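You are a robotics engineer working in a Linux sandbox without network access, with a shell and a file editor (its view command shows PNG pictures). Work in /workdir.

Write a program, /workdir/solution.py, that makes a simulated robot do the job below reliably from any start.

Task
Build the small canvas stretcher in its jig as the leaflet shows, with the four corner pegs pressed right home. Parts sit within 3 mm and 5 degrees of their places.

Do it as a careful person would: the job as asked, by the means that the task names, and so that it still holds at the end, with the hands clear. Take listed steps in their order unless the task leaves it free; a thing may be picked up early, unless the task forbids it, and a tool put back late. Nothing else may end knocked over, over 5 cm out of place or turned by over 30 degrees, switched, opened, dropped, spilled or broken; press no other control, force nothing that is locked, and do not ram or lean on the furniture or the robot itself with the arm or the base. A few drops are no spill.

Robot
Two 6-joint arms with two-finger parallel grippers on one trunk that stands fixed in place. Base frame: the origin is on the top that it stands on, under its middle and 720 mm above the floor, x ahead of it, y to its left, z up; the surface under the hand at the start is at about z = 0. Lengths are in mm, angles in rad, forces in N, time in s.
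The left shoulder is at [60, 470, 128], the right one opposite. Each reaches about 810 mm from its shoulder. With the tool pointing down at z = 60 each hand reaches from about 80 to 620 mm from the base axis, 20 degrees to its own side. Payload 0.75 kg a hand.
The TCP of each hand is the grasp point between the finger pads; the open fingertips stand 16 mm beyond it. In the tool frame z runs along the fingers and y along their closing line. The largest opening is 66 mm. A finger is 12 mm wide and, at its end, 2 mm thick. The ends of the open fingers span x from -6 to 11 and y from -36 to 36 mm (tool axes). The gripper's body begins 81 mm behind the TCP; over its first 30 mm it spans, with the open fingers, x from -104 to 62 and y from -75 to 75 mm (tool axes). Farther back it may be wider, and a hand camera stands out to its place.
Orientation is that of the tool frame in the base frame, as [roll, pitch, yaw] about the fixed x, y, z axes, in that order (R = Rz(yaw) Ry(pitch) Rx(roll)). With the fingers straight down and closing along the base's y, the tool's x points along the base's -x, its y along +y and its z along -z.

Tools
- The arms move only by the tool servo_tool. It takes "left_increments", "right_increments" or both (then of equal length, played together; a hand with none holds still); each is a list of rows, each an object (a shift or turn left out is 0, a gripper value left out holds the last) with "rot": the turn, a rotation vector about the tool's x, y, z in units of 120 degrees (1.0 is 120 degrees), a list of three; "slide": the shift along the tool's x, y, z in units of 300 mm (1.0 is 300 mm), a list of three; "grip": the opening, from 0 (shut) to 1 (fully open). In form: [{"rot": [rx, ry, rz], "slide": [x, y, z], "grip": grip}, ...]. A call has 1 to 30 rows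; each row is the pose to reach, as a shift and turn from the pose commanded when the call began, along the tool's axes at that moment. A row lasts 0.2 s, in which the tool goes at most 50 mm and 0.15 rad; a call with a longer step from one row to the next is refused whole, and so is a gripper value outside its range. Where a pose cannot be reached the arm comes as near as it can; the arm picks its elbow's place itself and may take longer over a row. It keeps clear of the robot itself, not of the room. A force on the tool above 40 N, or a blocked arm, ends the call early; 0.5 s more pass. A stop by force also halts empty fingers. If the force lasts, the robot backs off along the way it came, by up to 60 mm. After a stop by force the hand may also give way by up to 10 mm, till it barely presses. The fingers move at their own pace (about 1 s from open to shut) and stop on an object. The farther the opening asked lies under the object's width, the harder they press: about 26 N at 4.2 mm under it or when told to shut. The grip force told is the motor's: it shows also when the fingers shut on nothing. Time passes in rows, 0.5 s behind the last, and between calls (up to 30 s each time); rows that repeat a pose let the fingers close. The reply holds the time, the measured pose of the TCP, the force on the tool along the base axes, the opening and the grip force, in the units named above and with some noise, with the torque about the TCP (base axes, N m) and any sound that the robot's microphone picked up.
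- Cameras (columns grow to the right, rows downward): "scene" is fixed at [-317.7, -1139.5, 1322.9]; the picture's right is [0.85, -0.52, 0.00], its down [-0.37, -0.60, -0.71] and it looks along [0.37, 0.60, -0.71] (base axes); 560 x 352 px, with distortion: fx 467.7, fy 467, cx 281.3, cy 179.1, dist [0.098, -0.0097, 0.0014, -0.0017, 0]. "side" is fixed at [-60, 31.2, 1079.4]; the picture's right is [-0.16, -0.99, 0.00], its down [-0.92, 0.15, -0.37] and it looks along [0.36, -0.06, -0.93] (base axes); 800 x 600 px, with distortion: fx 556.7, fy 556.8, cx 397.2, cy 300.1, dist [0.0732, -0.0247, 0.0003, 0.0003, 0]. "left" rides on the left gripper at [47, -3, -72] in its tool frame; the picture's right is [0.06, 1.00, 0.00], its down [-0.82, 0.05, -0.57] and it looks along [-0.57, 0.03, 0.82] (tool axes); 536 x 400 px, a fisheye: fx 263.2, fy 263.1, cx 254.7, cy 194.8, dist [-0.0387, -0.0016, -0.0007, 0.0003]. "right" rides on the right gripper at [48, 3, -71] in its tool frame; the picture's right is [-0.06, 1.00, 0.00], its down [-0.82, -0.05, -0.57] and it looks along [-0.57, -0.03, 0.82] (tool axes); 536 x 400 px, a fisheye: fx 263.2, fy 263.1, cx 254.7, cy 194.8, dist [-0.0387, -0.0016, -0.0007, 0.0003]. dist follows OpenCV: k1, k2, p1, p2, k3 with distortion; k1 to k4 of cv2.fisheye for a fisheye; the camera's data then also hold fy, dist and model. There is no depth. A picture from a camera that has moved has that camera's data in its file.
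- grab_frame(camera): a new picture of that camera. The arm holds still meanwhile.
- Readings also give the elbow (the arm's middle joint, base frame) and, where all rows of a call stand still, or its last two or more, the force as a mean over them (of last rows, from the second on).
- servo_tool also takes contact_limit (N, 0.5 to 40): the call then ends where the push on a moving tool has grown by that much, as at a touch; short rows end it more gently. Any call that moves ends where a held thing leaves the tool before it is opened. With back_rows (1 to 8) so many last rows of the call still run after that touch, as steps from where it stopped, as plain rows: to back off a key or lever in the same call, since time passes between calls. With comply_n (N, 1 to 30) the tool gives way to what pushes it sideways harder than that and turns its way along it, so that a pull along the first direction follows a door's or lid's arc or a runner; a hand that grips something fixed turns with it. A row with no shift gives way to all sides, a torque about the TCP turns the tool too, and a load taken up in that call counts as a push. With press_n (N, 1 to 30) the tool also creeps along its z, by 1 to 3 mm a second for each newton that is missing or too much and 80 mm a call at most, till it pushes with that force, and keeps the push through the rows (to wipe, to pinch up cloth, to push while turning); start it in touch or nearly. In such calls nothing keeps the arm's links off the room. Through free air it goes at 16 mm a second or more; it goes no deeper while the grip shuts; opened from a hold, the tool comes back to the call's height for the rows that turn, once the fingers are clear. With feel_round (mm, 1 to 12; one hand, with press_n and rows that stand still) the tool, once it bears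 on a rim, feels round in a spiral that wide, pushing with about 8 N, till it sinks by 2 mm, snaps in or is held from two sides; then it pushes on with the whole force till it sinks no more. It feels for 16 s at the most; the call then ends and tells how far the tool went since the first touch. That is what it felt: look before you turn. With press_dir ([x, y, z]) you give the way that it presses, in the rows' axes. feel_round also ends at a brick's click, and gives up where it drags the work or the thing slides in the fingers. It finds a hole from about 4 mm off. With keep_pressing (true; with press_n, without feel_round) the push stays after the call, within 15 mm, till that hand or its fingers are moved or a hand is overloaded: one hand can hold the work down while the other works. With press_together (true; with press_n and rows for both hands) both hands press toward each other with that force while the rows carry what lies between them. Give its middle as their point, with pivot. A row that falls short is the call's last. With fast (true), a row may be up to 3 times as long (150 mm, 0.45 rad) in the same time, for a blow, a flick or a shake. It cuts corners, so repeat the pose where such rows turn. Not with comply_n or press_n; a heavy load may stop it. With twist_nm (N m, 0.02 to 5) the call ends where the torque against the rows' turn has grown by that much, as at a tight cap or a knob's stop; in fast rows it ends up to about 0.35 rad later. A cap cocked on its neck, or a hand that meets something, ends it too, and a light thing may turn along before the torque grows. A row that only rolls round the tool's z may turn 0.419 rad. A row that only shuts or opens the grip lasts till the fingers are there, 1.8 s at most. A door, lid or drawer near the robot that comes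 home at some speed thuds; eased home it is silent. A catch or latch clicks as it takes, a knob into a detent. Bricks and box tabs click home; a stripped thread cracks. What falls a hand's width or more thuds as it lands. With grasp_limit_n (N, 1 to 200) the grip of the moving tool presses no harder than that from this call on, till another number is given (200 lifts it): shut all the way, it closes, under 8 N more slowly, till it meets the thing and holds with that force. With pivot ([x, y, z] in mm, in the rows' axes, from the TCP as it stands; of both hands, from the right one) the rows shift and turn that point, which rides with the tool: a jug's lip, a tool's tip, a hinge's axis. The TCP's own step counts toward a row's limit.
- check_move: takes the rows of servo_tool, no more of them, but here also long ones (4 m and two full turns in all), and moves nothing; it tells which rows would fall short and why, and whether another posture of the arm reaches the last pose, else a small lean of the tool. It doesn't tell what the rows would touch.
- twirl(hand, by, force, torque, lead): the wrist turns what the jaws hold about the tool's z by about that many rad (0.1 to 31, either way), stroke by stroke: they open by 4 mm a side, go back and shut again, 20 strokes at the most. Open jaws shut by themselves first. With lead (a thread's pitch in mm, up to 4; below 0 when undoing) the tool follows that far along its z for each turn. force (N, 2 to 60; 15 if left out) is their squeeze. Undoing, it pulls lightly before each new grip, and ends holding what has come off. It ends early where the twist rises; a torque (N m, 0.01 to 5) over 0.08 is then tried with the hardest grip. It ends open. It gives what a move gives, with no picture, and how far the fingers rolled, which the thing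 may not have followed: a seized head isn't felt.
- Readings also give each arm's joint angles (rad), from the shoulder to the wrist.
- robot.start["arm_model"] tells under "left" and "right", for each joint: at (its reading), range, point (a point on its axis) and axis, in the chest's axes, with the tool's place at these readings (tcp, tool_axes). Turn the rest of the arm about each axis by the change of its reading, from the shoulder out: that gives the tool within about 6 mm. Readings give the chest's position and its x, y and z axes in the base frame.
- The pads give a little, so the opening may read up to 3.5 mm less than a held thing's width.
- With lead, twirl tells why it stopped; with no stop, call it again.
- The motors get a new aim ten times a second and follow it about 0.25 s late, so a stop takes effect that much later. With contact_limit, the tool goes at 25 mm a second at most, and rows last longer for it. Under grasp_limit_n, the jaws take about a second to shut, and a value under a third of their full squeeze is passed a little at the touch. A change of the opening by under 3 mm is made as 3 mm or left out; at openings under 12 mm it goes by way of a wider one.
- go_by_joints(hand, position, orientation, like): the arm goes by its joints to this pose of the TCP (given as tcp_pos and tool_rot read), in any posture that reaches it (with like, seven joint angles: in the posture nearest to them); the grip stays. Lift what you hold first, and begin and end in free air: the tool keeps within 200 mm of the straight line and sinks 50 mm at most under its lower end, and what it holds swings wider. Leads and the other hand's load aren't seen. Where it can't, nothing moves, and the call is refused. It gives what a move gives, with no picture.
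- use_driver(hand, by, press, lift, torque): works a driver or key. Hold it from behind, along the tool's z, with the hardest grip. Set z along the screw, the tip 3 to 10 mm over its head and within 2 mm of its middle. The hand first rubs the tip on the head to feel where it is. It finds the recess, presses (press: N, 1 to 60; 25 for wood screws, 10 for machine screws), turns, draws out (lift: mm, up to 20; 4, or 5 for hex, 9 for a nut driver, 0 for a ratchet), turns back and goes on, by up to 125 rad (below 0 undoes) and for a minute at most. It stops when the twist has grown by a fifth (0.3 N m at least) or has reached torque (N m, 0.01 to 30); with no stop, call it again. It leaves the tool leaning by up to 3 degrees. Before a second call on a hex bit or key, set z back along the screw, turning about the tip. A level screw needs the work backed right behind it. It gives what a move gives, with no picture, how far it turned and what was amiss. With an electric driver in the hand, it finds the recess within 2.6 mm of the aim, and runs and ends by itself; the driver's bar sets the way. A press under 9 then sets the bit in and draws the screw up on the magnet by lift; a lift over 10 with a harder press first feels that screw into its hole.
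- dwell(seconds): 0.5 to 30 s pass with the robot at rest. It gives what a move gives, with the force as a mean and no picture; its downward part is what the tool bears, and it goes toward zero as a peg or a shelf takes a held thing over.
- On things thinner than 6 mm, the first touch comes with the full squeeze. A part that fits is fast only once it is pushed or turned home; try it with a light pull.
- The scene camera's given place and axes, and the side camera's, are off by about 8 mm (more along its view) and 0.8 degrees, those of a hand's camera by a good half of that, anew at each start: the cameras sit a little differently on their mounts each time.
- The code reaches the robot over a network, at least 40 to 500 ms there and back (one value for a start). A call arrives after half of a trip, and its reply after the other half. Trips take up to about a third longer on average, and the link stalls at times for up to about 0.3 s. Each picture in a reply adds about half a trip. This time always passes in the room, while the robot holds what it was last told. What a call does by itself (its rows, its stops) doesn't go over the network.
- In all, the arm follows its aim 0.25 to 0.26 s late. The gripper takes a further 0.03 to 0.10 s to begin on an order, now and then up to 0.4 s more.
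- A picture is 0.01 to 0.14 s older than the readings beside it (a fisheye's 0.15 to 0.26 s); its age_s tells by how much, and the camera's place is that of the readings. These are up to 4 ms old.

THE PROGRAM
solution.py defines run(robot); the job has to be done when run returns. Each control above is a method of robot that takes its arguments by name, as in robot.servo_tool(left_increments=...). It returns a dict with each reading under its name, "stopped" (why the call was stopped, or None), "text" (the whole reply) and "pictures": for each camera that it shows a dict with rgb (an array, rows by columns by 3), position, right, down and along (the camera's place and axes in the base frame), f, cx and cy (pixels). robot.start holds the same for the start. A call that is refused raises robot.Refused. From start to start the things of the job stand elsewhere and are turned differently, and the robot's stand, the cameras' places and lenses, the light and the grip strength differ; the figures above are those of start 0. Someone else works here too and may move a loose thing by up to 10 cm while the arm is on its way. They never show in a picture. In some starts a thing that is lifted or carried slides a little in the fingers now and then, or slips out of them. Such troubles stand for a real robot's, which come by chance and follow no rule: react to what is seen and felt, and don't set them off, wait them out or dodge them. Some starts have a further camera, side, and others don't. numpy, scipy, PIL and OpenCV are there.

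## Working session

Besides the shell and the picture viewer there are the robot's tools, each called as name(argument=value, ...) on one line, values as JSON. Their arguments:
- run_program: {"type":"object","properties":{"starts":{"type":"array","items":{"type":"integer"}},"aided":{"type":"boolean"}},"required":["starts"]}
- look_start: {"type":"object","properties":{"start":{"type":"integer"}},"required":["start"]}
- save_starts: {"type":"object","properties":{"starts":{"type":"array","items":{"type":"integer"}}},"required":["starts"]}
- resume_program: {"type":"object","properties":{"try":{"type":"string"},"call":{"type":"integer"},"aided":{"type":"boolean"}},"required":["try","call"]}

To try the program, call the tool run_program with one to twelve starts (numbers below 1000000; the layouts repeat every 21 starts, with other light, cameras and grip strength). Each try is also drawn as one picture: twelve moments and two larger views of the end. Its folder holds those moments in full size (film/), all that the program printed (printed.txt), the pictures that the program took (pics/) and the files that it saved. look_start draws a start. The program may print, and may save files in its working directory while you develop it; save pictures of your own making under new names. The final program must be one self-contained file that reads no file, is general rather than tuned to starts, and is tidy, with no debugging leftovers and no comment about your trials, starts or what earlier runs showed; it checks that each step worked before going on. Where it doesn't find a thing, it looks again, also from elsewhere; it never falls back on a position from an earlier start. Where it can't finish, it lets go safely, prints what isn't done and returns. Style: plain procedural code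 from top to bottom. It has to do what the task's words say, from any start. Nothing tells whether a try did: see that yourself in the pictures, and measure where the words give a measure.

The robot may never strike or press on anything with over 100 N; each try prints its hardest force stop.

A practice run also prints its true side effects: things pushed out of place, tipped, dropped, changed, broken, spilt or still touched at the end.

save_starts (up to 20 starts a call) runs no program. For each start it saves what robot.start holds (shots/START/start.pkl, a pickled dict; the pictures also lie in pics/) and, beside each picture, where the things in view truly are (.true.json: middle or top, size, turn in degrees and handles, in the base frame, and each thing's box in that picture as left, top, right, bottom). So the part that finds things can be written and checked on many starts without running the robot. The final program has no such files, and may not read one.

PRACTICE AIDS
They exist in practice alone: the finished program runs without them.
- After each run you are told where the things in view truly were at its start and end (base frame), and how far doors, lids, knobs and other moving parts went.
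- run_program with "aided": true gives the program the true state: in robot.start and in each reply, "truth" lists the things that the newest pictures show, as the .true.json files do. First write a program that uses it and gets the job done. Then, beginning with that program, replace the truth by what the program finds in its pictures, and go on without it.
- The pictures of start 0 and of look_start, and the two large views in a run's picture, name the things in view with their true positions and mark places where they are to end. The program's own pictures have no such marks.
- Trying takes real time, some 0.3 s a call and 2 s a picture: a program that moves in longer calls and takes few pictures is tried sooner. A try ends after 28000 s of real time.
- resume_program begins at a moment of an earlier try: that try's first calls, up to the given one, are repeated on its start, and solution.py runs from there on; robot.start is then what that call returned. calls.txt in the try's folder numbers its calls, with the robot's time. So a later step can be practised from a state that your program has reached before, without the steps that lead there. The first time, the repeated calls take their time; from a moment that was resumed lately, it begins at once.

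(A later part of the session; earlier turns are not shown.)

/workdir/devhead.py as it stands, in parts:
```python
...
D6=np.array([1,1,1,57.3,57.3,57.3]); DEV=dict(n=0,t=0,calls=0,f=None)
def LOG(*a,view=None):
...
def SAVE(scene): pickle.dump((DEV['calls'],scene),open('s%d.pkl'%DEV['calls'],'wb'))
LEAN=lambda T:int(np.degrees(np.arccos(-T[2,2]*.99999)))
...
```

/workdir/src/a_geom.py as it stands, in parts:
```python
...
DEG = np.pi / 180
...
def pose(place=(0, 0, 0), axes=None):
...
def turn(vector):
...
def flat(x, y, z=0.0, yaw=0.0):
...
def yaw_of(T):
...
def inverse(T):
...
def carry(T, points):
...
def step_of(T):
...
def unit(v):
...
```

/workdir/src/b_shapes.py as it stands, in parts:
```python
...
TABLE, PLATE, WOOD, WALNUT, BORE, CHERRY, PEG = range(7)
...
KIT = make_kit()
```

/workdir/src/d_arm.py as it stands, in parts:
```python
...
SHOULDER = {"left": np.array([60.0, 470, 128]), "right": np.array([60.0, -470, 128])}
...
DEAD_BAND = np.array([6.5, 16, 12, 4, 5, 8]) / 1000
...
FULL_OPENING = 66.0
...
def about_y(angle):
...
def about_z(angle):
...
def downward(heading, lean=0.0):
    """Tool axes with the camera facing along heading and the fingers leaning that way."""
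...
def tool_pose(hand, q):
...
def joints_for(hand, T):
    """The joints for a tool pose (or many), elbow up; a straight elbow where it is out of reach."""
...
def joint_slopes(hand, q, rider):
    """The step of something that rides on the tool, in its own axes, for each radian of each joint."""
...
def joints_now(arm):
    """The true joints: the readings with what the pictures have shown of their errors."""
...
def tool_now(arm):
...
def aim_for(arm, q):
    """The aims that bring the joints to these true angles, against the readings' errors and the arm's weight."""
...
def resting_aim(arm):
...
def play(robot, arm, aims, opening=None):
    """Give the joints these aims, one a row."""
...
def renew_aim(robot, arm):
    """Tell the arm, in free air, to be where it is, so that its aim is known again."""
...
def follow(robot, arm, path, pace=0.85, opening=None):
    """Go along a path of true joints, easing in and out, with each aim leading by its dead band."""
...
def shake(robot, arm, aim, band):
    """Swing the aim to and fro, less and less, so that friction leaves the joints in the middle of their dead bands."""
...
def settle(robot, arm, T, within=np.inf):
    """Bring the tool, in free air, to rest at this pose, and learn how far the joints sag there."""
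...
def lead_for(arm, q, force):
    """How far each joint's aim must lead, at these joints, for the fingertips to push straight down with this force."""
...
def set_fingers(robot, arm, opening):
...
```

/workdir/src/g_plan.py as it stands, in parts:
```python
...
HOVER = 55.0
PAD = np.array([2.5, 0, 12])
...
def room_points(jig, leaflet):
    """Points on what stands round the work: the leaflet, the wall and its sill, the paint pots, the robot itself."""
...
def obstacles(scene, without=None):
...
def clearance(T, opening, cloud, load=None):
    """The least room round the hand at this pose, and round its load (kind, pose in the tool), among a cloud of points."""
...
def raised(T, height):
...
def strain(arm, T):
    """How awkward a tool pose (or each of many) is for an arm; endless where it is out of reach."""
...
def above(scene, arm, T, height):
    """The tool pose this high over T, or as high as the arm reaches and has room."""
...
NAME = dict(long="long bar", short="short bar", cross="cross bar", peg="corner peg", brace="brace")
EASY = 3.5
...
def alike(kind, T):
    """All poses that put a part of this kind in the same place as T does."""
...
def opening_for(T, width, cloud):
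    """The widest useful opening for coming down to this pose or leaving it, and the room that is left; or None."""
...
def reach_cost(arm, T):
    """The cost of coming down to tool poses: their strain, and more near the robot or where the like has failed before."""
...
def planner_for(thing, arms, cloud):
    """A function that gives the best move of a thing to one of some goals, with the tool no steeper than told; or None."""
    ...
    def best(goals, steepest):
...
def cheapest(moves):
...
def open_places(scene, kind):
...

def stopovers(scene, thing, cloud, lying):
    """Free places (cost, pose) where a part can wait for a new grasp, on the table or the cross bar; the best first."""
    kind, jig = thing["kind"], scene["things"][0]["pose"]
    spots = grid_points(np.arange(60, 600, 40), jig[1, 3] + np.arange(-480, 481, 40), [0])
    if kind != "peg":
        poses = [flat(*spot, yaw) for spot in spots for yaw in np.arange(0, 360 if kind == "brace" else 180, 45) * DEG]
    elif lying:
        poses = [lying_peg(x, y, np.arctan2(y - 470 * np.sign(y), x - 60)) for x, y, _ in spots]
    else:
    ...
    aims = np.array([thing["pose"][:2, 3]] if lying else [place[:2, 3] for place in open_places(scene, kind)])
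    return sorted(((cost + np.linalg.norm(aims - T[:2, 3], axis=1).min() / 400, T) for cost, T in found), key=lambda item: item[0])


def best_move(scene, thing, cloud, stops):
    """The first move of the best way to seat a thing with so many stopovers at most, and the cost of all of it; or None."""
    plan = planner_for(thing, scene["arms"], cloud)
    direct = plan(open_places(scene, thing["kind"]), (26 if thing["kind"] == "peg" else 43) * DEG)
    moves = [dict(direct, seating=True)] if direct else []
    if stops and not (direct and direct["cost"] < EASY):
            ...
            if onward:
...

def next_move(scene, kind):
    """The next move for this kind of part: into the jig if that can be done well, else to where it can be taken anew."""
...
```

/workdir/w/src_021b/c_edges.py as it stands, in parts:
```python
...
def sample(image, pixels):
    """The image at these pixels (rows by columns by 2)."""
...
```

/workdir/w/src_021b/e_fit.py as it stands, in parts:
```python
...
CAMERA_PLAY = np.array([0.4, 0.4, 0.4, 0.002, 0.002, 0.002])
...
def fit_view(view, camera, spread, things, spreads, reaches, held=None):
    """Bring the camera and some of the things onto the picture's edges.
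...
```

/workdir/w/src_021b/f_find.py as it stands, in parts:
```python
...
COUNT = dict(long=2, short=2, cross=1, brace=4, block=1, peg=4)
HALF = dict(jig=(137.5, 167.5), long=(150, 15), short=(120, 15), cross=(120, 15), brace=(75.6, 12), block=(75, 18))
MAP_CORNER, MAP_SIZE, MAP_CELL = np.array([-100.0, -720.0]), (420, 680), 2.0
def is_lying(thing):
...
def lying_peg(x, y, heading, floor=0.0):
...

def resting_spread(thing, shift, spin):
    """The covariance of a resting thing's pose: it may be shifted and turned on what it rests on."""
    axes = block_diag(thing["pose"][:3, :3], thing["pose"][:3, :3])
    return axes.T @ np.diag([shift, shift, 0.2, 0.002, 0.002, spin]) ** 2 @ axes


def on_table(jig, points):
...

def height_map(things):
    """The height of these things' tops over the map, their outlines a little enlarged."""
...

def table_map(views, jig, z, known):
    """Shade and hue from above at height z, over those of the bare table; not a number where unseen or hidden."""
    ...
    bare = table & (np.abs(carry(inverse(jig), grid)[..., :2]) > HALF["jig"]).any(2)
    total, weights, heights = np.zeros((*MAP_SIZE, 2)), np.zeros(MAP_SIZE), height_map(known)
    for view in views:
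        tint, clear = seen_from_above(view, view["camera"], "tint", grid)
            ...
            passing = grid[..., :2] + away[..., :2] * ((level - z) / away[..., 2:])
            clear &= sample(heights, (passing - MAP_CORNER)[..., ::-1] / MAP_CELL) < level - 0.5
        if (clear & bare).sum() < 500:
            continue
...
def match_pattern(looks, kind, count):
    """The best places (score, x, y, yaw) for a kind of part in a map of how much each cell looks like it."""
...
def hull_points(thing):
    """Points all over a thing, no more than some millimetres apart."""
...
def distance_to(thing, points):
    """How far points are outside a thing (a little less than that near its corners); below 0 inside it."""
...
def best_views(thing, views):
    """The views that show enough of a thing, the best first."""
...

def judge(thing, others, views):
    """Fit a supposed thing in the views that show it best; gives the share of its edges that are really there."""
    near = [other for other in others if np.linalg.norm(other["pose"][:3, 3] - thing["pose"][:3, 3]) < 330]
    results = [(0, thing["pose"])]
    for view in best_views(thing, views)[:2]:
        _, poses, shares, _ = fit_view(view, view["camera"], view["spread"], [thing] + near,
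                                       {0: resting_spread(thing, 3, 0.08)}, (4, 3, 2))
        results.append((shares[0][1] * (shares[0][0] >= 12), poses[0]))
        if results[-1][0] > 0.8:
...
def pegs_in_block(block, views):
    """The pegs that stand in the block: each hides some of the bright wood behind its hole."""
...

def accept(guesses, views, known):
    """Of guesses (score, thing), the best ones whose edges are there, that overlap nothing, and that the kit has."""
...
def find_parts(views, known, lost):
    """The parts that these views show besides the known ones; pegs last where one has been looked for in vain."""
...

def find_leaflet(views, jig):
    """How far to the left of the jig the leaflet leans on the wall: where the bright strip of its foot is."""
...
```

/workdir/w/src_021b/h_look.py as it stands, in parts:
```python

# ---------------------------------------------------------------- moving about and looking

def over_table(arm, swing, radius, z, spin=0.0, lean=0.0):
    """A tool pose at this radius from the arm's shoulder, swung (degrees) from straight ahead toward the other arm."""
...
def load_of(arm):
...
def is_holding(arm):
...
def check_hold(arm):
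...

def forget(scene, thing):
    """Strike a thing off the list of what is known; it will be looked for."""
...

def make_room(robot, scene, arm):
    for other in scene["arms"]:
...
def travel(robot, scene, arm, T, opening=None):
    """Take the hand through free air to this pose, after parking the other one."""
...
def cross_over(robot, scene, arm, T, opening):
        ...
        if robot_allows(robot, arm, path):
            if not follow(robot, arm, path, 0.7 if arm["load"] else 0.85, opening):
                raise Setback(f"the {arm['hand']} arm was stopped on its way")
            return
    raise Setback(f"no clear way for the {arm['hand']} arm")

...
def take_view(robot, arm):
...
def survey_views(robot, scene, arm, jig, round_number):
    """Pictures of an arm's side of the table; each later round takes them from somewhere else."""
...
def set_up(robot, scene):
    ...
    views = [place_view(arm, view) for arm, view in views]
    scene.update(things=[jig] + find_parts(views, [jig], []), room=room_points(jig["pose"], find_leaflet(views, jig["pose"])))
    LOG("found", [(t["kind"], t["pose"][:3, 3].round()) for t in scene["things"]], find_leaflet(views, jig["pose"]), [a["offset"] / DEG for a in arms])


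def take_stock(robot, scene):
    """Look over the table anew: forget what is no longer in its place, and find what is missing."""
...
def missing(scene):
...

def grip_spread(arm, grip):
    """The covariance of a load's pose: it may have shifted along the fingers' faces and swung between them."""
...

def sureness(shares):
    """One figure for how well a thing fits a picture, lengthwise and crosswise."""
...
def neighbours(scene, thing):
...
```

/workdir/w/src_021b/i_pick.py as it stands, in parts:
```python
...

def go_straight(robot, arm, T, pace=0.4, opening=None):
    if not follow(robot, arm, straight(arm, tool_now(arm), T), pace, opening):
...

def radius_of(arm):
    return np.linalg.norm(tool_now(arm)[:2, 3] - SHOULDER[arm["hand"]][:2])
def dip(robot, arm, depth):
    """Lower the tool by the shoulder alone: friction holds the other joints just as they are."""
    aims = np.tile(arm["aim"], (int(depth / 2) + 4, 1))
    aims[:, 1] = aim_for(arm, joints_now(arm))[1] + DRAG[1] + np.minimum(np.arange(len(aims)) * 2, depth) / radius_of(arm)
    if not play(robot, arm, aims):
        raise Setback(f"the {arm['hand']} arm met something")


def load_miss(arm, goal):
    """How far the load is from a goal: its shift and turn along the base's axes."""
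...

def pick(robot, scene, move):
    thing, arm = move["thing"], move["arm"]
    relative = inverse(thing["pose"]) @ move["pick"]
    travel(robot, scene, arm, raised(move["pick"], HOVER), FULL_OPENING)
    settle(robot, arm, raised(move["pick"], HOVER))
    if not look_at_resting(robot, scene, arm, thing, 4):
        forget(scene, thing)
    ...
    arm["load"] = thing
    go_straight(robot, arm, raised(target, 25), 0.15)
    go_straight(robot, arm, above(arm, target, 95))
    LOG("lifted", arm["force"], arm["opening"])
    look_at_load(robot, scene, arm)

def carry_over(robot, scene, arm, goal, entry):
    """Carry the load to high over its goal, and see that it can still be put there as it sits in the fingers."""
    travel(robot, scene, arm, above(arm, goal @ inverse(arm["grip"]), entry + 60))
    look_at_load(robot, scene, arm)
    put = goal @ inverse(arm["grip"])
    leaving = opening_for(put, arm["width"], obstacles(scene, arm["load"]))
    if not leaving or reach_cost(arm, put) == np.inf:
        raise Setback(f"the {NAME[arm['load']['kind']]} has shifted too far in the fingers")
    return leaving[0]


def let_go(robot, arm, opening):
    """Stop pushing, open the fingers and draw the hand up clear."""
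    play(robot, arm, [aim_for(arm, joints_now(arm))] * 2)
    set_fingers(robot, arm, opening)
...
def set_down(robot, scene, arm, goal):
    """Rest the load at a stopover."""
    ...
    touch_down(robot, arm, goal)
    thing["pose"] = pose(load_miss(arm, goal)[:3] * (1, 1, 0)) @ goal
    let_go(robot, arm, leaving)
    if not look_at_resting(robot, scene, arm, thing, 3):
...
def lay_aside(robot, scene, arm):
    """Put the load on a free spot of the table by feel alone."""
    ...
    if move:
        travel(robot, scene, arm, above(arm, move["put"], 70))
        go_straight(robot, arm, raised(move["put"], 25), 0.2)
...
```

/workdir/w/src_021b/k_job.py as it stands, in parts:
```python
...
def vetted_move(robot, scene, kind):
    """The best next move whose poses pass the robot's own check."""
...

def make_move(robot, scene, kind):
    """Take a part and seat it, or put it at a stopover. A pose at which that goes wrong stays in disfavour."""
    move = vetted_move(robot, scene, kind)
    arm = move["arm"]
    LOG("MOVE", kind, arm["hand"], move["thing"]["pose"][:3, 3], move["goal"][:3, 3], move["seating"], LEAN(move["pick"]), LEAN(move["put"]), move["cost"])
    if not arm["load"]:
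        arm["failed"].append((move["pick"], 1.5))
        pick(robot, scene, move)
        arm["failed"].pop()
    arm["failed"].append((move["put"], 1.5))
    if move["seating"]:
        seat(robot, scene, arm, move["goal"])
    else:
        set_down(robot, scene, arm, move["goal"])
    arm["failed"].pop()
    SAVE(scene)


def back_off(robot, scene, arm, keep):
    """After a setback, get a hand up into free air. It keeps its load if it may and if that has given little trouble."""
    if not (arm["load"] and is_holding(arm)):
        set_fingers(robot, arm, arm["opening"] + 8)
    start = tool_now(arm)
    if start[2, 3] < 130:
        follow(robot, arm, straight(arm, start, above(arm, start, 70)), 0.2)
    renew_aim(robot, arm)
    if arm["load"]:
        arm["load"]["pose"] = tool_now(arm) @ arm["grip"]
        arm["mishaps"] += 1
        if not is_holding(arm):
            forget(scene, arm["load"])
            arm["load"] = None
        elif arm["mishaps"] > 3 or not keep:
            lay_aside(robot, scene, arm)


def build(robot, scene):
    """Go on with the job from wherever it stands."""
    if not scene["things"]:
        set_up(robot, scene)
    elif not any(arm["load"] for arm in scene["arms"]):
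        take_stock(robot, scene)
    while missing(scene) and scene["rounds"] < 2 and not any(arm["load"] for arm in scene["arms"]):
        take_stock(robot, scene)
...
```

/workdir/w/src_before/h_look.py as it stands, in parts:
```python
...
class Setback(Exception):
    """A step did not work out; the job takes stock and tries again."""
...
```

```bash
cd /workdir; python3 - <<'E'
def sub(f,a,b,n=1):
    s=open(f).read(); assert s.count(a)>=1,(f,a); assert n!=1 or s.count(a)==1,(f,a,s.count(a)); open(f,'w').write(s.replace(a,b))
def cut(f,a,b,new):
    s=open(f).read(); i=s.index(a); j=s.index(b,i) if b else len(s); open(f,'w').write(s[:i]+new+s[j:])
# ---- find
f='src/f_find.py'
sub(f,'''def resting_spread(thing, shift, spin):
    """The covariance of a resting thing's pose: it may be shifted and turned on what it rests on."""
    axes = block_diag(thing["pose"][:3, :3], thing["pose"][:3, :3])
    return axes.T @ np.diag([shift, shift, 0.2, 0.002, 0.002, spin]) ** 2 @ axes
''','''def resting_spread(thing, shift, spin):
    """The covariance of a resting thing's pose: it may be shifted and turned, and tilted if it is perched on others."""
    axes = block_diag(thing["pose"][:3, :3], thing["pose"][:3, :3])
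    upright = (2, 0.04, 0.04) if thing.get("perched") else (0.2, 0.002, 0.002)
    return axes.T @ np.diag([shift, shift, *upright, spin]) ** 2 @ axes
''')
cut(f,'def height_map(','def table_map(','''def height_map(things, without=()):
    """The height of these things' tops over the map, but for those of some paints."""
    heights = np.full(MAP_SIZE, -1, np.float32)
    tops = [carry(thing["pose"], np.c_[corners, np.full(len(corners), z1)]) for thing in things if not is_lying(thing)
            for corners, _, z1, paint in KIT[thing["kind"]]["prisms"] if paint not in without]
    for top in sorted(tops, key=lambda top: top[0, 2]):
        cv2.fillPoly(heights, [np.int32(np.round((top[:, :2] - MAP_CORNER) / MAP_CELL)[:, ::-1])], top[:, 2].mean())
    return heights


def height_at(heights, points):
    cells = np.clip(np.int32(np.round((points[..., :2] - MAP_CORNER) / MAP_CELL)), 0, np.subtract(MAP_SIZE, 1))
    return heights[cells[..., 0], cells[..., 1]]


''')
sub(f,'def table_map(views, jig, z, known):','def table_map(views, jig, z, known, see_through=(PLATE,)):')
sub(f,'''    total, weights, heights = np.zeros((*MAP_SIZE, 2)), np.zeros(MAP_SIZE), height_map(known)
''','''    total, weights = np.zeros((*MAP_SIZE, 2)), np.zeros(MAP_SIZE)
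    heights = cv2.dilate(height_map(known, see_through), np.ones((3, 3)))
''')
sub(f,'''            clear &= sample(heights, (passing - MAP_CORNER)[..., ::-1] / MAP_CELL) < level - 0.5
''','''            clear &= height_at(heights, passing) < level - 0.5
''')
sub(f,'''def judge(thing, others, views):
    """Fit a supposed thing in the views that show it best; gives the share of its edges that are really there."""
    near = [other for other in others if np.linalg.norm(other["pose"][:3, 3] - thing["pose"][:3, 3]) < 330]
    results = [(0, thing["pose"])]
    for view in best_views(thing, views)[:2]:
        _, poses, shares, _ = fit_view(view, view["camera"], view["spread"], [thing] + near,
                                       {0: resting_spread(thing, 3, 0.08)}, (4, 3, 2))
''','''def neighbours(things, thing):
    return [other for other in things if other is not thing and np.linalg.norm(other["pose"][:3, 3] - thing["pose"][:3, 3]) < 400]


def judge(thing, things, views):
    """Fit a supposed thing in the views that show it best; gives the share of its edges that are really there."""
    results = [(0, thing["pose"])]
    for view in best_views(thing, views)[:2]:
        _, poses, shares, _ = fit_view(view, view["camera"], view["spread"], [thing] + neighbours(things, thing),
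                                       {0: resting_spread(thing, 3, 0.08)}, (8, 6, 4, 3, 2) if thing.get("perched") else (4, 3, 2))
''')
cut(f,'def accept(','def find_leaflet(','''def come_to_rest(kind, x, y, yaw, heights):
    """A bar or brace as it would lie at this spot, on whatever is under it."""
    under = np.concatenate([np.c_[np.linspace(a, b, 40) * 0.97, np.full(40, z0)] for corners, z0, _, _ in KIT[kind]["prisms"]
                            for a, b in ((corners[0], corners[1]), (corners[3], corners[2]), (corners[0], corners[2]))])
    floor = np.maximum(height_at(heights, carry(flat(x, y, 0, yaw), under)), 0) - under[:, 2]
    z, along, across = linprog((1, 0, 0), -np.c_[np.ones(len(under)), under[:, :2]], -floor,
                               bounds=[(0, None), (-0.4, 0.4), (-0.4, 0.4)]).x
    return dict(kind=kind, pose=flat(x, y, z, yaw) @ pose(axes=turn((across, -along, 0))), perched=z > 1)


def short_of(things):
    """The kinds of which the kit has more than these."""
    return [kind for kind in COUNT if sum(thing["kind"] == kind for thing in things) < COUNT[kind]]


def accept(guesses, views, known):
    """Of guesses (score, thing), the best ones whose edges are there, that overlap nothing, and that the kit has."""
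    found = []
    for score, thing in sorted(guesses, key=lambda guess: -guess[0]):
        kind, middle = thing["kind"], hull_points(thing) * 0.7 + 0.3 * hull_points(thing).mean(0)
        others = [other for other in known + found if other["kind"] == kind or not (other.get("seated") and thing.get("perched"))]
        if kind in short_of(known + found) and all(distance_to(other, middle).min() > -1 for other in others):
            share = judge(thing, known + found, views)
            LOG(kind, round(score, 2), thing["pose"][:3, 3].round(), round(share, 2))
            if (share + score > 1.35 and share > 0.3) if kind == "peg" else share > 0.62:
                found.append(thing)
    return found


def find_timber(views, known, levels):
    """The bars, the braces and the block that these views show besides the known things, at or near these heights."""
    heights, found = height_map(known), []
    for z in levels:
        kinds = [kind for kind in short_of(known + found) if kind != "peg"]
        if kinds:
            shade, hue = table_map(views, known[0]["pose"], z, known + found).transpose(2, 0, 1)
            wood = np.clip(shade + 0.5 * hue, -0.1, 1)
            spots = [(kind, *spot) for kind in kinds for spot in match_pattern(wood, kind, COUNT[kind] + 3)]
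            found += accept([(score, dict(kind=kind, pose=flat(x, y, 0, yaw))) for kind, score, x, y, yaw in spots if z < 20]
                            + [(score - 0.3, come_to_rest(kind, x, y, yaw, heights)) for kind, score, x, y, yaw in spots if len(levels) > 1],
                            views, known + found)
    return found + [peg for block in found if block["kind"] == "block" for peg in pegs_in_block(block, views)]


def find_pegs(views, known, floors, doubts):
    """The pegs that lie at these heights besides the known ones; last at spots where one was looked for in vain."""
    heights, found = height_map(known), []
    for floor in floors:
        if "peg" in short_of(known + found):
            see_through = (PLATE, WOOD, CHERRY) if floor > 20 else (PLATE,)
            shade, hue = table_map(views, known[0]["pose"], floor + 6, known + found, see_through).transpose(2, 0, 1)
            walnut = np.clip(np.minimum(hue / 0.32, (0.75 - shade) / 0.5), 0, 1)
            walnut[cv2.dilate(np.uint8(np.abs(heights - floor) < 3), np.ones((13, 13))) == 0] = 0
            found += accept([(score - 0.1 * sum(np.hypot(*(doubt - (x, y))) < 8 for doubt in doubts), dict(kind="peg", pose=lying_peg(x, y, yaw, floor)))
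                             for score, x, y, yaw in match_pattern(walnut, "peg", 10)
                             if abs(height_at(heights, np.array([x, y])) - floor) < 3], views, known + found)
    return found


''')
# ---- plan
f='src/g_plan.py'
sub(f,'''def stopovers(''','''def lies_in(thing, place):
    """Whether a part is down in this place of the jig; a peg may still stand proud."""
    off = min((step_of(inverse(T) @ thing["pose"]) for T in alike(thing["kind"], place)), key=lambda step: np.linalg.norm(step[3:]))
    if thing["kind"] == "peg":
        return np.linalg.norm(off[:2]) < 3.5 and abs(off[2]) < 14 and np.linalg.norm(off[3:5]) < 12 * DEG
    return np.linalg.norm(off[:2]) < 6 and abs(off[2]) < 2.7 and np.abs(off[3:] / (4, 1.6 * 150 / HALF[thing["kind"]][0], 4)).max() < DEG


def stopovers(''')
sub(f,'''    plan = planner_for(thing, scene["arms"], cloud)
    direct = plan(open_places(scene, thing["kind"]), (26 if thing["kind"] == "peg" else 43) * DEG)
''','''    plan, places = planner_for(thing, scene["arms"], cloud), open_places(scene, thing["kind"])
    direct = plan([place for place in places if lies_in(thing, place)] or places, (26 if thing["kind"] == "peg" else 43) * DEG)
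''')
cut(f,'def next_move(',None,'''def move_aside(scene, hemmed):
    """A move that takes a loose neighbour of one of these parts to a stopover; or None."""
    for other in scene["things"]:
        if (not other.get("seated") and other["kind"] != "block"
                and any(other is not thing and distance_to(other, hull_points(thing)).min() < 30 for thing in hemmed)):
            cloud = obstacles(scene, other)
            plan = planner_for(other, scene["arms"], cloud)
            move = next(filter(None, (plan([T], 63 * DEG) for _, T in stopovers(scene, other, cloud, True))), None)
            if move:
                return dict(move, seating=False)
    return None


def next_move(scene, kind):
    """The next move for this kind of part: into the jig if that can be done well, else to where it can be taken anew.

    A part in the hand comes first, then one that lies on the jig.
    """
    held = [arm["load"] for arm in scene["arms"] if arm["load"]]
    if held and held[0]["kind"] != kind:
        raise Setback(f"the {NAME[held[0]['kind']]} is not needed yet")
    loose = [thing for thing in scene["things"] if thing["kind"] == kind and not thing.get("seated")]
    on_jig = [thing for thing in loose if distance_to(scene["things"][0], hull_points(thing) * (1, 1, 0)).min() < 0.5]
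    for things, stops in itertools.product([held] if held else [on_jig, loose], (0, 1, 2)):
        move = cheapest(best_move(scene, thing, obstacles(scene, thing), stops) for thing in things)
        if move and (stops or move["cost"] < EASY):
            return move
    move = None if held else move_aside(scene, loose)
    if move:
        return move
    for thing in [] if held else loose:
        forget(scene, thing)
    raise Setback(f"no way was found to take a {NAME[kind]}" if loose else f"a {NAME[kind]} was not found")
''')
sub(f,'''    return sorted(((cost + np.linalg.norm(aims - T[:2, 3], axis=1).min() / 400''','''    return sorted(((cost + np.linalg.norm(aims - T[:2, 3], axis=1).min() / 400''')

# ---- look
f='src/h_look.py'
sub(f,'''            if not follow(robot, arm, path, 0.7 if arm["load"] else 0.85, opening):
                raise Setback(f"the {arm['hand']} arm was stopped on its way")
            return
''','''            follow(robot, arm, path, 0.7 if arm["load"] else 0.85, opening)
            return
''')
sub(f,'''    scene.update(things=[jig] + find_parts(views, [jig], []), room=room_points(jig["pose"], find_leaflet(views, jig["pose"])))
''','''    things = [jig] + find_timber(views, [jig], [14])
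    scene.update(things=things + find_pegs(views, things, [0], []), room=room_points(jig["pose"], find_leaflet(views, jig["pose"])))
''')
cut(f,'def take_stock(','def grip_spread(','''def close_views(robot, scene, spot):
    """Two pictures from near a spot, by the arm that gets there best."""
    chance, cloud, views = np.random.default_rng(len(scene["lost"]) + 100 * scene["rounds"]), obstacles(scene), []
    stands = [pose((*chance.normal(spot[:2], 30), 150), downward(chance.uniform(-np.pi, np.pi), chance.uniform(-0.5, 0.5))) for _ in range(100)]
    stands = np.array([T for T in stands if clearance(T, FULL_OPENING, cloud) > 25]).reshape(-1, 4, 4)
    arm = min(scene["arms"], key=lambda arm: np.minimum(reach_cost(arm, stands), 3).sum())
    for T in stands[reach_cost(arm, stands) < 2.5][:2]:
        travel(robot, scene, arm, T, FULL_OPENING)
        views.append(take_view(robot, arm))
    return views


def anchor(view, fixed):
    """Put right the camera's pose in a view that shows the jig."""
    camera, _, shares, weight = fit_view(view, view["camera"], view["spread"], fixed, dict.fromkeys(range(len(fixed))), (10, 6, 3, 2))
    if shares[0][0] > 60 and shares[0][1] > 0.6:
        view.update(camera=camera, spread=np.linalg.inv(np.linalg.inv(view["spread"]) + weight) + np.diag(CAMERA_PLAY ** 2))


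def likely_spots(scene, lost):
    """Guesses (score, thing) at where a part may be that was let go: right under where it was, or in a seat near that."""
    kind, (x, y, _), heights = lost["kind"], lost["pose"][:3, 3], height_map(scene["things"])
    guesses = [(0.8, dict(kind=kind, pose=raised(place, 4 * (kind == "peg")), perched=True))
               for place in open_places(scene, kind) if np.hypot(*(place[:2, 3] - (x, y))) < 40]
    if kind == "peg":
        return guesses + [(0.75, dict(kind=kind, pose=flat(x, y, max(height_at(heights, np.array([x, y])), 0) + 18)))]
    return guesses + [(0.75, come_to_rest(kind, x, y, yaw_of(lost["pose"]), heights))]


def take_stock(robot, scene):
    """Look over the table anew: forget what is no longer in its place, and find what is missing."""
    things, jig = scene["things"], scene["things"][0]
    sought = {thing["kind"]: thing for thing in scene["lost"] if thing["kind"] in short_of(things) and thing["kind"] != "block"}
    views = [view for thing in sought.values() for view in close_views(robot, scene, thing["pose"][:3, 3])]
    views += [view for arm in scene["arms"] for view in survey_views(robot, scene, arm, jig["pose"], scene["rounds"])]
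    for view in views:
        anchor(view, [thing for thing in things if thing.get("seated")])
    for thing in things:
        if not thing.get("seated") and thing["kind"] != "peg" and best_views(thing, views) and judge(thing, things, views) < 0.55:
            for moved in things:
                if moved is thing or (moved["kind"] == "peg" and distance_to(thing, moved["pose"][:3, 3]) < 8):
                    forget(scene, moved)
    doubts = [thing["pose"][:2, 3] for thing in scene["lost"] if thing["kind"] == "peg"]
    before = len(scene["things"])
    scene["things"] += accept([guess for thing in sought.values() for guess in likely_spots(scene, thing)], views, scene["things"])
    scene["things"] += find_timber(views, scene["things"], [14, 28, 42])
    scene["things"] += find_pegs(views, scene["things"], [0, 12, 30], doubts)
    LOG("stock", [(t["kind"], t["pose"][:3, 3].round()) for t in sought.values()], "->", [(t["kind"], t["pose"][:3, 3].round()) for t in scene["things"][before:]])
    scene["rounds"] = scene["rounds"] + 1 if short_of(scene["things"]) else 0


''')
cut(f,'def sureness(',None,'''def sureness(thing, shares):
    """One figure for how well a thing fits a picture, lengthwise and crosswise; the glossy pegs are let off lightly."""
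    count, share, crosswise = shares
    return (share + 0.15 if thing["kind"] == "peg" else min(share, crosswise + 0.15)) * (count >= 5)


def observe(scene, arm, view, thing, spread, reaches):
    """Fit a thing, loose or in the hand, with the jig and what is seated in it as landmarks, and say how surely.

    If the picture bears them out, puts right the thing's pose and the hand's.
    """
    if thing is arm["load"]:
        thing["pose"] = view["camera"] @ inverse(arm["mount"]) @ arm["grip"]
    things, spreads = [thing] + neighbours(scene["things"], thing), {0: spread}
    for number, other in enumerate(things):
        if number and other.get("seated"):
            spreads[number] = None if other["kind"] == "jig" else resting_spread(other, 0.4, 0.003)
        elif number and distance_to(other, thing["pose"][:3, 3]) < 70:
            spreads[number] = resting_spread(other, 3, 0.03)
    camera, poses, shares, _ = fit_view(view, view["camera"], view["spread"], things, spreads, reaches, 0 if thing is arm["load"] else None)
    LOG("observe", thing["kind"], " ".join("%s:%d/%.2f/%.2f" % (things[n]["kind"][:2], *s) for n, s in shares.items() if s[0] > 20 or n == 0), "cam", step_of(inverse(view["camera"]) @ camera) * D6, "thing", step_of(inverse(thing["pose"]) @ poses[0]) * D6, view=view)
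    if sureness(thing, shares[0]) >= SURE:
        tool = camera @ inverse(arm["mount"])
        arm["local"] = joints_for(arm["hand"], tool) - view["read"] - arm["offset"]
        for number in spreads:
            if things[number].get("seated"):
                things[number]["seen"] = poses[number]
            elif sureness(things[number], shares[number]) >= SURE:
                things[number]["pose"] = poses[number]
        if thing is arm["load"]:
            arm["grip"] = inverse(tool) @ thing["pose"]
    return sureness(thing, shares[0])


def search_grip(scene, arm, view):
    """The load's pose in the tool that fits the picture best, of many ways it may have slid and swung; the old one in doubt."""
    thing, tool, fits = arm["load"], tool_now(arm), []
    axis = np.eye(3)[2 if thing["kind"] == "peg" else 0]
    for swing, slide in itertools.product((0, 8, -8, 16, -16, 26, -26, 38, -38, 52, -52, 68, -68, 85, -85), (0, 7, -7, 16, -16)):
        grip = pose(PAD, about_y(swing * DEG)) @ pose(-PAD) @ arm["taken"] @ pose(slide * axis)
        things = [dict(thing, pose=tool @ grip)] + neighbours(scene["things"], thing)
        _, poses, shares, _ = fit_view(view, tool @ arm["mount"], view["spread"], things, {0: grip_spread(arm, grip)}, (8, 5, 3, 2), 0)
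        score = 0.5 + (sureness(thing, shares[0]) - 0.5) * shares[0][0] / (shares[0][0] + 12)
        fits.append((score - 0.1 * bool(fits) - np.sqrt(abs(swing)) / 60 - abs(slide) / 120, inverse(tool) @ poses[0]))
    LOG("LOAD SEARCH", fits[0][0], max(fit[0] for fit in fits), step_of(inverse(arm["taken"]) @ max(fits, key=lambda fit: fit[0])[1]) * D6)
    return max(fits, key=lambda fit: fit[0])[1]


def look_at_load(robot, scene, arm):
    """See how the load sits in the fingers, even if it has slid or swung in them, and where the hand is."""
    check_hold(arm)
    view, thing = take_view(robot, arm), arm["load"]
    arm["grip"] = arm["taken"]
    if observe(scene, arm, view, thing, grip_spread(arm, arm["grip"]), (8, 5, 3, 2)) < 0.72:
        arm["grip"] = arm["taken"] = search_grip(scene, arm, view)
        if observe(scene, arm, view, thing, grip_spread(arm, arm["grip"]), (8, 5, 3, 2)) < SURE:
            raise Setback(f"the {NAME[thing['kind']]} is not seen in the fingers")


def look_at_resting(robot, scene, arm, thing, doubt):
    """Whether a thing rests within about so many millimetres of where it is thought to be; puts its pose right."""
    spread = resting_spread(thing, doubt, (0.03 if is_lying(thing) else 0.01) * doubt)
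    return observe(scene, arm, take_view(robot, arm), thing, spread, (14, 10, 6, 3, 2)) >= SURE
''')
sub(f,'''def over_table(''','''SURE = 0.6


def over_table(''')
sub(f,'''moving about and looking

SURE''','''moving about and looking

SURE''')
s=open(f).read(); i=s.index('def forget('); j=s.index('def make_room('); fg=s[i:j]; open(f,'w').write(s[:i]+s[j:])
sub('src/g_plan.py','def move_aside(',fg+'def move_aside(')

# ---- pick
f='src/i_pick.py'
cut(f,'def go_straight(','def radius_of(','')
sub(f,'''    if not play(robot, arm, aims):
        raise Setback(f"the {arm['hand']} arm met something")
''','''    play(robot, arm, aims)
''')
sub(f,'''def pick(robot''','''def way_out(scene, arm, T):
    """The least level shift of the tool that takes its load from under the rim of the arm's base."""
    axis, load = SHOULDER[arm["hand"]][:2], dict(kind=arm["load"]["kind"], pose=T @ arm["grip"])
    cloud = obstacles(scene, arm["load"])
    cloud = cloud[np.linalg.norm(cloud[:, :2] - axis, axis=1) > 110]
    for length, heading in itertools.product(range(0, 70, 8), np.arange(24) * np.pi / 12):
        shift = about_z(heading) @ (length, 0, 0)
        if (np.linalg.norm((hull_points(load) + shift)[:, :2] - axis, axis=1).min() > 130
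                and (not length or clearance(pose(shift) @ T, arm["opening"], cloud, load_of(arm)) > 3)):
            return shift
    return np.zeros(3)


def pick(robot''')
sub(f,'''    go_straight(robot, arm, raised(target, 25), 0.15)
    go_straight(robot, arm, above(arm, target, 95))
''','''    shift = way_out(scene, arm, raised(target, 8))
    if shift.any():
        LOG("WAY OUT", shift)
        go_straight(robot, arm, raised(target, 8), 0.1)
        target = pose(shift) @ target
        go_straight(robot, arm, raised(target, 8), 0.15)
    go_straight(robot, arm, raised(target, 25), 0.15)
    go_straight(robot, arm, above(scene, arm, target, 95))
''')
cut(f,'def carry_over(','def let_go(','''def carry_over(robot, scene, arm, goal, entry):
    """Carry the load to high over its goal, and see that it can still be put there; gives the opening for letting go."""
    travel(robot, scene, arm, above(scene, arm, goal @ inverse(arm["grip"]), entry + 60))
    look_at_load(robot, scene, arm)
    put, cloud = goal @ inverse(arm["grip"]), obstacles(scene, arm["load"])
    if clearance(put, arm["width"] + 2, cloud) < 0 or strain(arm, put) == np.inf:
        raise Setback(f"the {NAME[arm['load']['kind']]} has shifted too far in the fingers")
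    return (opening_for(put, arm["width"], cloud) or [arm["width"] + 5])[0]


''')
sub(f,'play(robot, arm, [aim_for(arm, joints_now(arm))] * 2)','play(robot, arm, [resting_aim(arm)] * 2)')
sub(f,'aims[:, 1] = aim_for(arm, joints_now(arm))[1]','aims[:, 1] = resting_aim(arm)[1]')
sub(f,'above(arm, move["put"], 70)','above(scene, arm, move["put"], 70)')
sub(f,'''    thing["pose"] = pose(load_miss(arm, goal)[:3] * (1, 1, 0)) @ goal
''','''    thing.update(pose=pose(load_miss(arm, goal)[:3] * (1, 1, 0)) @ goal, perched=False)
''')
E
cat > src/j_seat.py <<'E'


# ---------------------------------------------------------------- seating a part

# How high over its seat a part first meets what guides it, and how far from its middle.
ENTRY = dict(long=17.5, short=17.5, cross=18, peg=18, brace=16)
SPAN = dict(long=100, short=80, cross=80, peg=0, brace=42)
BEARERS = dict(peg=("short",), brace=("long", "short"))
# Where a part that does not sink is tried next: millimetres along the camera's heading, which a picture tells least well.
SEEK = (0, 1.5, -1.5, 3, -3)


def as_seen(scene, kind, place):
    """A peg's or a brace's place, moved along with the bars under it as the last picture showed them."""
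    spot = place[:3, 3]
    shifts = [carry(bar["seen"] @ inverse(bar["pose"]), spot) - spot for bar in scene["things"]
              if bar["kind"] in BEARERS.get(kind, ()) and bar.get("seated") and distance_to(bar, spot) < 20]
    return pose(np.mean(shifts, 0)) @ place if shifts else place


def line_up(robot, scene, arm, place):
    """Hold the load just over its seat, so that a dip of the shoulder takes it in; gives the seat as it was seen."""
    kind = arm["load"]["kind"]
    for step in range(10):
        goal = as_seen(scene, kind, place)
        entering = raised(goal, ENTRY[kind]) @ inverse(arm["grip"])
        mouth = pose((*goal[:2, 3], 46 if kind == "brace" else 30))
        miss = step_of(inverse(mouth) @ tool_now(arm) @ inverse(entering) @ mouth)
        slopes = joint_slopes(arm["hand"], joints_now(arm), inverse(entering) @ mouth)
        after_dip = np.eye(6) - np.outer(slopes[:, 1] / slopes[2, 1], np.eye(6)[2])
        left = after_dip @ miss
        aside = np.linalg.norm(left[[0, 1, 5]] * (1, 1, SPAN[kind]))
        LOG("line up", step, left * D6, "height", miss[2], "goal", goal[:3, 3] - place[:3, 3])
        if aside > 3.5 or np.linalg.norm(left[3:5]) > 1.3 * DEG or not 1 < miss[2] < 30:
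            q = joints_for(arm["hand"], entering) - np.eye(6)[1] * (9 if 1 < miss[2] < 30 else 18) / radius_of(arm)
            go_straight(robot, arm, tool_pose(arm["hand"], q), 0.3)
            settle(robot, arm, tool_pose(arm["hand"], q))
        elif miss[2] > 13:
            dip(robot, arm, miss[2] - 7)
        elif aside > (0.65 if kind in ("peg", "brace") else 0.9) + 0.07 * step and step < 8:
            trim = np.linalg.solve((after_dip @ slopes)[[0, 1, 5], 3:], -0.8 * left[[0, 1, 5]])
            shake(robot, arm, arm["aim"] + np.r_[0, 0, 0, trim], DEAD_BAND * (0, 0, 0, 1, 1, 1))
        else:
            return goal
        look_at_load(robot, scene, arm)
    raise Setback(f"the {NAME[kind]} could not be lined up")


def work_in(robot, arm, goal):
    """Dip the load into its guides, then wiggle it down to its seat; where it stays up, ease off and try beside that."""
    kind = arm["load"]["kind"]
    dip(robot, arm, load_miss(arm, goal)[2] - ENTRY[kind] + 5 + 6 * (kind == "peg"))
    LOG("poke", load_miss(arm, goal) * D6, arm["force"])
    beat = np.sin(np.arange(22)[:, None] * (1.1, 0, 1.1, 1.1, 1.1, 1.7) + np.pi / 2 * np.array((0, 0, 1, 0, 1, 0)))
    heading, shift, before, stalls = unit(tool_now(arm)[:3, 0] * (1, 1, 0)), np.zeros(3), np.inf, 0
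    while (miss := load_miss(arm, goal))[2] > 1.2:
        stalled, before = miss[2] > before - 1.5, min(before, miss[2])
        if stalled and stalls == len(SEEK):
            break
        if stalled:
            shift, stalls = SEEK[stalls] * heading + 0.5 * (shift - miss[:3]) * (1, 1, 0), stalls + 1
        q = joints_for(arm["hand"], pose(shift) @ raised(goal, max(miss[2] - 5, 0)) @ inverse(arm["grip"]))
        pushing = aim_for(arm, q) + lead_for(arm, q, 2.5) + 0.6 * DEAD_BAND * np.eye(6)[1]
        easing = pushing - stalled * np.eye(6)[1] * (2 * DEAD_BAND[1] + 5 / radius_of(arm))
        play(robot, arm, [*(np.linspace(easing, pushing, len(beat)) + (1.25 + 0.3 * stalled) * DEAD_BAND * beat), pushing, pushing])
        LOG("wiggle", stalls, load_miss(arm, goal) * D6, arm["force"])


def put_in(robot, scene, arm, place):
    """Put the load into its place in the jig and let go of it."""
    thing = arm["load"]
    kind = thing["kind"]
    for _ in range(3):
        leaving = carry_over(robot, scene, arm, place, ENTRY[kind])
        goal = line_up(robot, scene, arm, place)
        work_in(robot, arm, raised(goal, 6 * (kind == "peg")))
        if kind == "peg" and load_miss(arm, goal)[2] < 10:
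            thing["pose"] = raised(place, max(load_miss(arm, goal)[2], 5))
        else:
            look_at_load(robot, scene, arm)
        LOG("in?", step_of(inverse(place) @ thing["pose"]) * D6)
        if lies_in(thing, place):
            let_go(robot, arm, leaving)
            return
        go_straight(robot, arm, raised(tool_now(arm), 45), 0.2)
    raise Setback(f"the {NAME[kind]} does not go in")


def look_at_seat(robot, scene, arm, thing, place):
    """Whether a part that is no longer held is seen in its place."""
    spread = np.diag([0.8, 0.8, 1.2, 0.06, 0.06, 0.01] if thing["kind"] == "peg" else [2, 2, 2, 0.02, 0.02, 0.02]) ** 2
    sure = observe(scene, arm, take_view(robot, arm), thing, spread, (10, 7, 5, 3, 2))
    LOG("seated?", step_of(inverse(place) @ thing["pose"]) * D6)
    return sure >= SURE and lies_in(thing, place)


def press_home(robot, arm, peg, place, force):
    """Press a peg down with the shut fingertips, and note how far it went."""
    top, T = carry(peg["pose"], (0, 0, 18 * np.sign(peg["pose"][2, 2]))), tool_now(arm)
    T[:3, 3] += np.r_[top[:2], place[2, 3] + 18] - carry(T, (2.5 - np.clip(20 * T[2, 0], -4, 4), 0, 16))
    proud = top[2] - place[2, 3] - 18
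    go_straight(robot, arm, raised(T, proud + 9), 0.3, 0)
    settle(robot, arm, raised(T, proud + 9), 1.5)
    dip(robot, arm, tool_now(arm)[2, 3] - T[2, 3] - proud + 3)
    LOG("touch", tool_now(arm)[:3, 3] - T[:3, 3], arm["force"])
    q = joints_for(arm["hand"], T)
    pushing, resting = (aim_for(arm, q) + lead_for(arm, q, push) for push in (force, 4))
    play(robot, arm, [*np.linspace(arm["aim"], pushing, 14), pushing, pushing, pushing])
    peg["pose"] = raised(place, max(tool_now(arm)[2, 3] - T[2, 3], 0))
    LOG("press", force, tool_now(arm)[:3, 3] - T[:3, 3], arm["force"])
    play(robot, arm, np.linspace(arm["aim"], resting, 5))
    go_straight(robot, arm, raised(T, proud + 10), 0.2)
    go_straight(robot, arm, raised(T, 32), 0.3)
    set_fingers(robot, arm, FULL_OPENING)


def make_sure(robot, scene, arm, thing, place):
    """See that a part has stayed in its place. Press a peg home, and once more unless it was heard to snap in."""
    seated = look_at_seat(robot, scene, arm, thing, place)
    for force in (26, 32) if thing["kind"] == "peg" else ():
        press_home(robot, arm, thing, place, force)
        seated = look_at_seat(robot, scene, arm, thing, place) and thing["pose"][2, 3] < place[2, 3] + 2
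        if seated and arm["snapped"]:
            break
    if not seated:
        forget(scene, thing)
        raise Setback(f"the {NAME[thing['kind']]} did not stay in its seat")
    thing.update(pose=place, seen=place, seated=True, perched=False)
E
python3 - <<'E'
def sub(f,a,b,n=1):
    s=open(f).read(); assert s.count(a)>=1,(f,a); assert n!=1 or s.count(a)==1,(f,a,s.count(a)); open(f,'w').write(s.replace(a,b))
def cut(f,a,b,new):
    s=open(f).read(); i=s.index(a); j=s.index(b,i) if b else len(s); open(f,'w').write(s[:i]+new+s[j:])
f='/workdir/src/k_job.py'
cut(f,'def make_move(','def build(','''def make_move(robot, scene, kind):
    """Take a part and seat it, or put it at a stopover. A pose at which that goes wrong stays in disfavour."""
    move = vetted_move(robot, scene, kind)
    arm, thing = move["arm"], move["thing"]
    LOG("MOVE", thing["kind"], arm["hand"], thing["pose"][:3, 3], move["goal"][:3, 3], move["seating"], LEAN(move["pick"]), LEAN(move["put"]), move["cost"])
    arm["snapped"] = False
    if not arm["load"]:
        arm["failed"].append((move["pick"], 1.5))
        travel(robot, scene, arm, raised(move["pick"], HOVER), FULL_OPENING)
        settle(robot, arm, raised(move["pick"], HOVER))
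        if not (move["seating"] and lies_in(thing, move["goal"])):
            pick(robot, scene, move)
        arm["failed"].pop()
    arm["failed"].append((move["put"], 1.5))
    if move["seating"]:
        if arm["load"]:
            put_in(robot, scene, arm, move["goal"])
        make_sure(robot, scene, arm, thing, move["goal"])
    else:
        set_down(robot, scene, arm, move["goal"])
    arm["failed"].pop()
    SAVE(scene)


def back_off(robot, scene, arm, keep):
    """After a setback, get a hand up into free air. It keeps its load if it may and if that has given little trouble."""
    with contextlib.suppress(Setback):
        if not (arm["load"] and is_holding(arm)):
            set_fingers(robot, arm, arm["opening"] + 8)
        if tool_now(arm)[2, 3] < 130:
            go_straight(robot, arm, above(scene, arm, tool_now(arm), 70), 0.2)
    renew_aim(robot, arm)
    if arm["load"]:
        arm["load"]["pose"] = tool_now(arm) @ arm["grip"]
        arm["mishaps"] += 1
        if not is_holding(arm):
            forget(scene, arm["load"])
            arm["load"] = None
        elif arm["mishaps"] > 3 or not keep:
            lay_aside(robot, scene, arm)


''')
sub(f,'while missing(scene) and','while short_of(scene["things"]) and')
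sub('/workdir/src/i_pick.py','''    travel(robot, scene, arm, raised(move["pick"], HOVER), FULL_OPENING)
    settle(robot, arm, raised(move["pick"], HOVER))
''','')
sub('/workdir/src/i_pick.py','''def pick(robot, scene, move):
''','''def pick(robot, scene, move):
    """From over a part: look at it, take it and lift it."""
''')
E
cd /workdir; ./mk.sh; grep -n "missing(\|find_parts\|straight(arm\|SAG\b" src/*.py; python3 t3.py 0 1 3 9 | cut -c1-600
```

```text
src/d_arm.py:174:        LOG("SAG", arm["hand"], q, (arm["read"] - arm["aim"]) * 1000, miss)
0 t39 lo l c1.3 l0/0 | lo l c2.5 l19/20 | sh l c0.4 l0/0 | sh r c0.4 l0/0 | cr l c1.0 l10/10 | pe r c2.6 l45/44>220,190,18 | pe l c0.0 l0/0 | pe r c2.9 l30/60>100,-169,18 | pe r c0.0 l0/0 | pe r c5.7 l41/50>260,230,18 | pe l c0.0 l0/0 | pe r c3.3 l30/60>309,-49,48 | pe r c0.0 l0/0 | br r c0.4 l0/0 | br r c0.5 l0/0 | br r c0.8 l0/0 | br r c6.1 l30/30>140,190,0 | br l c0.4 l0/0
1 t27 lo l c1.5 l0/0 | lo l c2.0 l0/0 | sh l c0.4 l0/0 | sh r c0.5 l0/0 | cr l c0.4 l0/0 | pe r c3.3 l30/59>100,-157,18 | pe r c0.0 l0/0 | pe r c3.4 l40/50>180,242,18 | pe l c0.0 l0/0 | pe r c3.5 l30/60>100,-157,18 | pe r c0.0 l0/0 | pe r c4.0 l30/59>100,202,18 | pe l c0.0 l0/0 | br r c0.4 l0/0 | br r c1.4 l20/20 | br r c5.4 l41/42>309,2,30 | br l c0.8 l0/0 | br r c7.4 l14/10
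3 t28 lo l c1.2 l0/0 | lo l c1.8 l10/10 | sh l c0.4 l0/0 | sh l c2.9 l0/0>140,80,0 | sh r c0.4 l0/0 | cr l c0.5 l0/0 | pe r c0.0 l0/0 | pe r c2.3 l40/50>180,240,18 | pe l c0.0 l0/0 | pe r c3.0 l30/59>100,200,18 | pe l c0.0 l0/0 | pe r c3.7 l40/49>100,-79,18 | pe r c0.1 l0/0 | br r c0.3 l0/0 | br r c0.4 l0/0 | br r c1.5 l20/20 | br r c2.8 l0/0>313,0,30 | br l c0.7 l0/0
9 t35 lo l c1.3 l0/0 | lo l c1.4 l0/0 | sh l c0.4 l0/0 | sh r c0.5 l0/0 | cr l c0.4 l0/0 | pe r c0.0 l0/0 | pe r c2.3 l40/50>60,199,18 | pe l c0.0 l0/0 | pe r c2.4 l30/60>380,-240,18 | pe r c0.0 l0/0 | pe r c3.0 l45/45>140,239,18 | pe l c0.0 l0/0 | br r c0.4 l0/0 | br r c0.8 l0/0 | br r c2.1 l10/10 | br r c3.3 l10/10>259,0,30 | br l c0.7 l0/0
```

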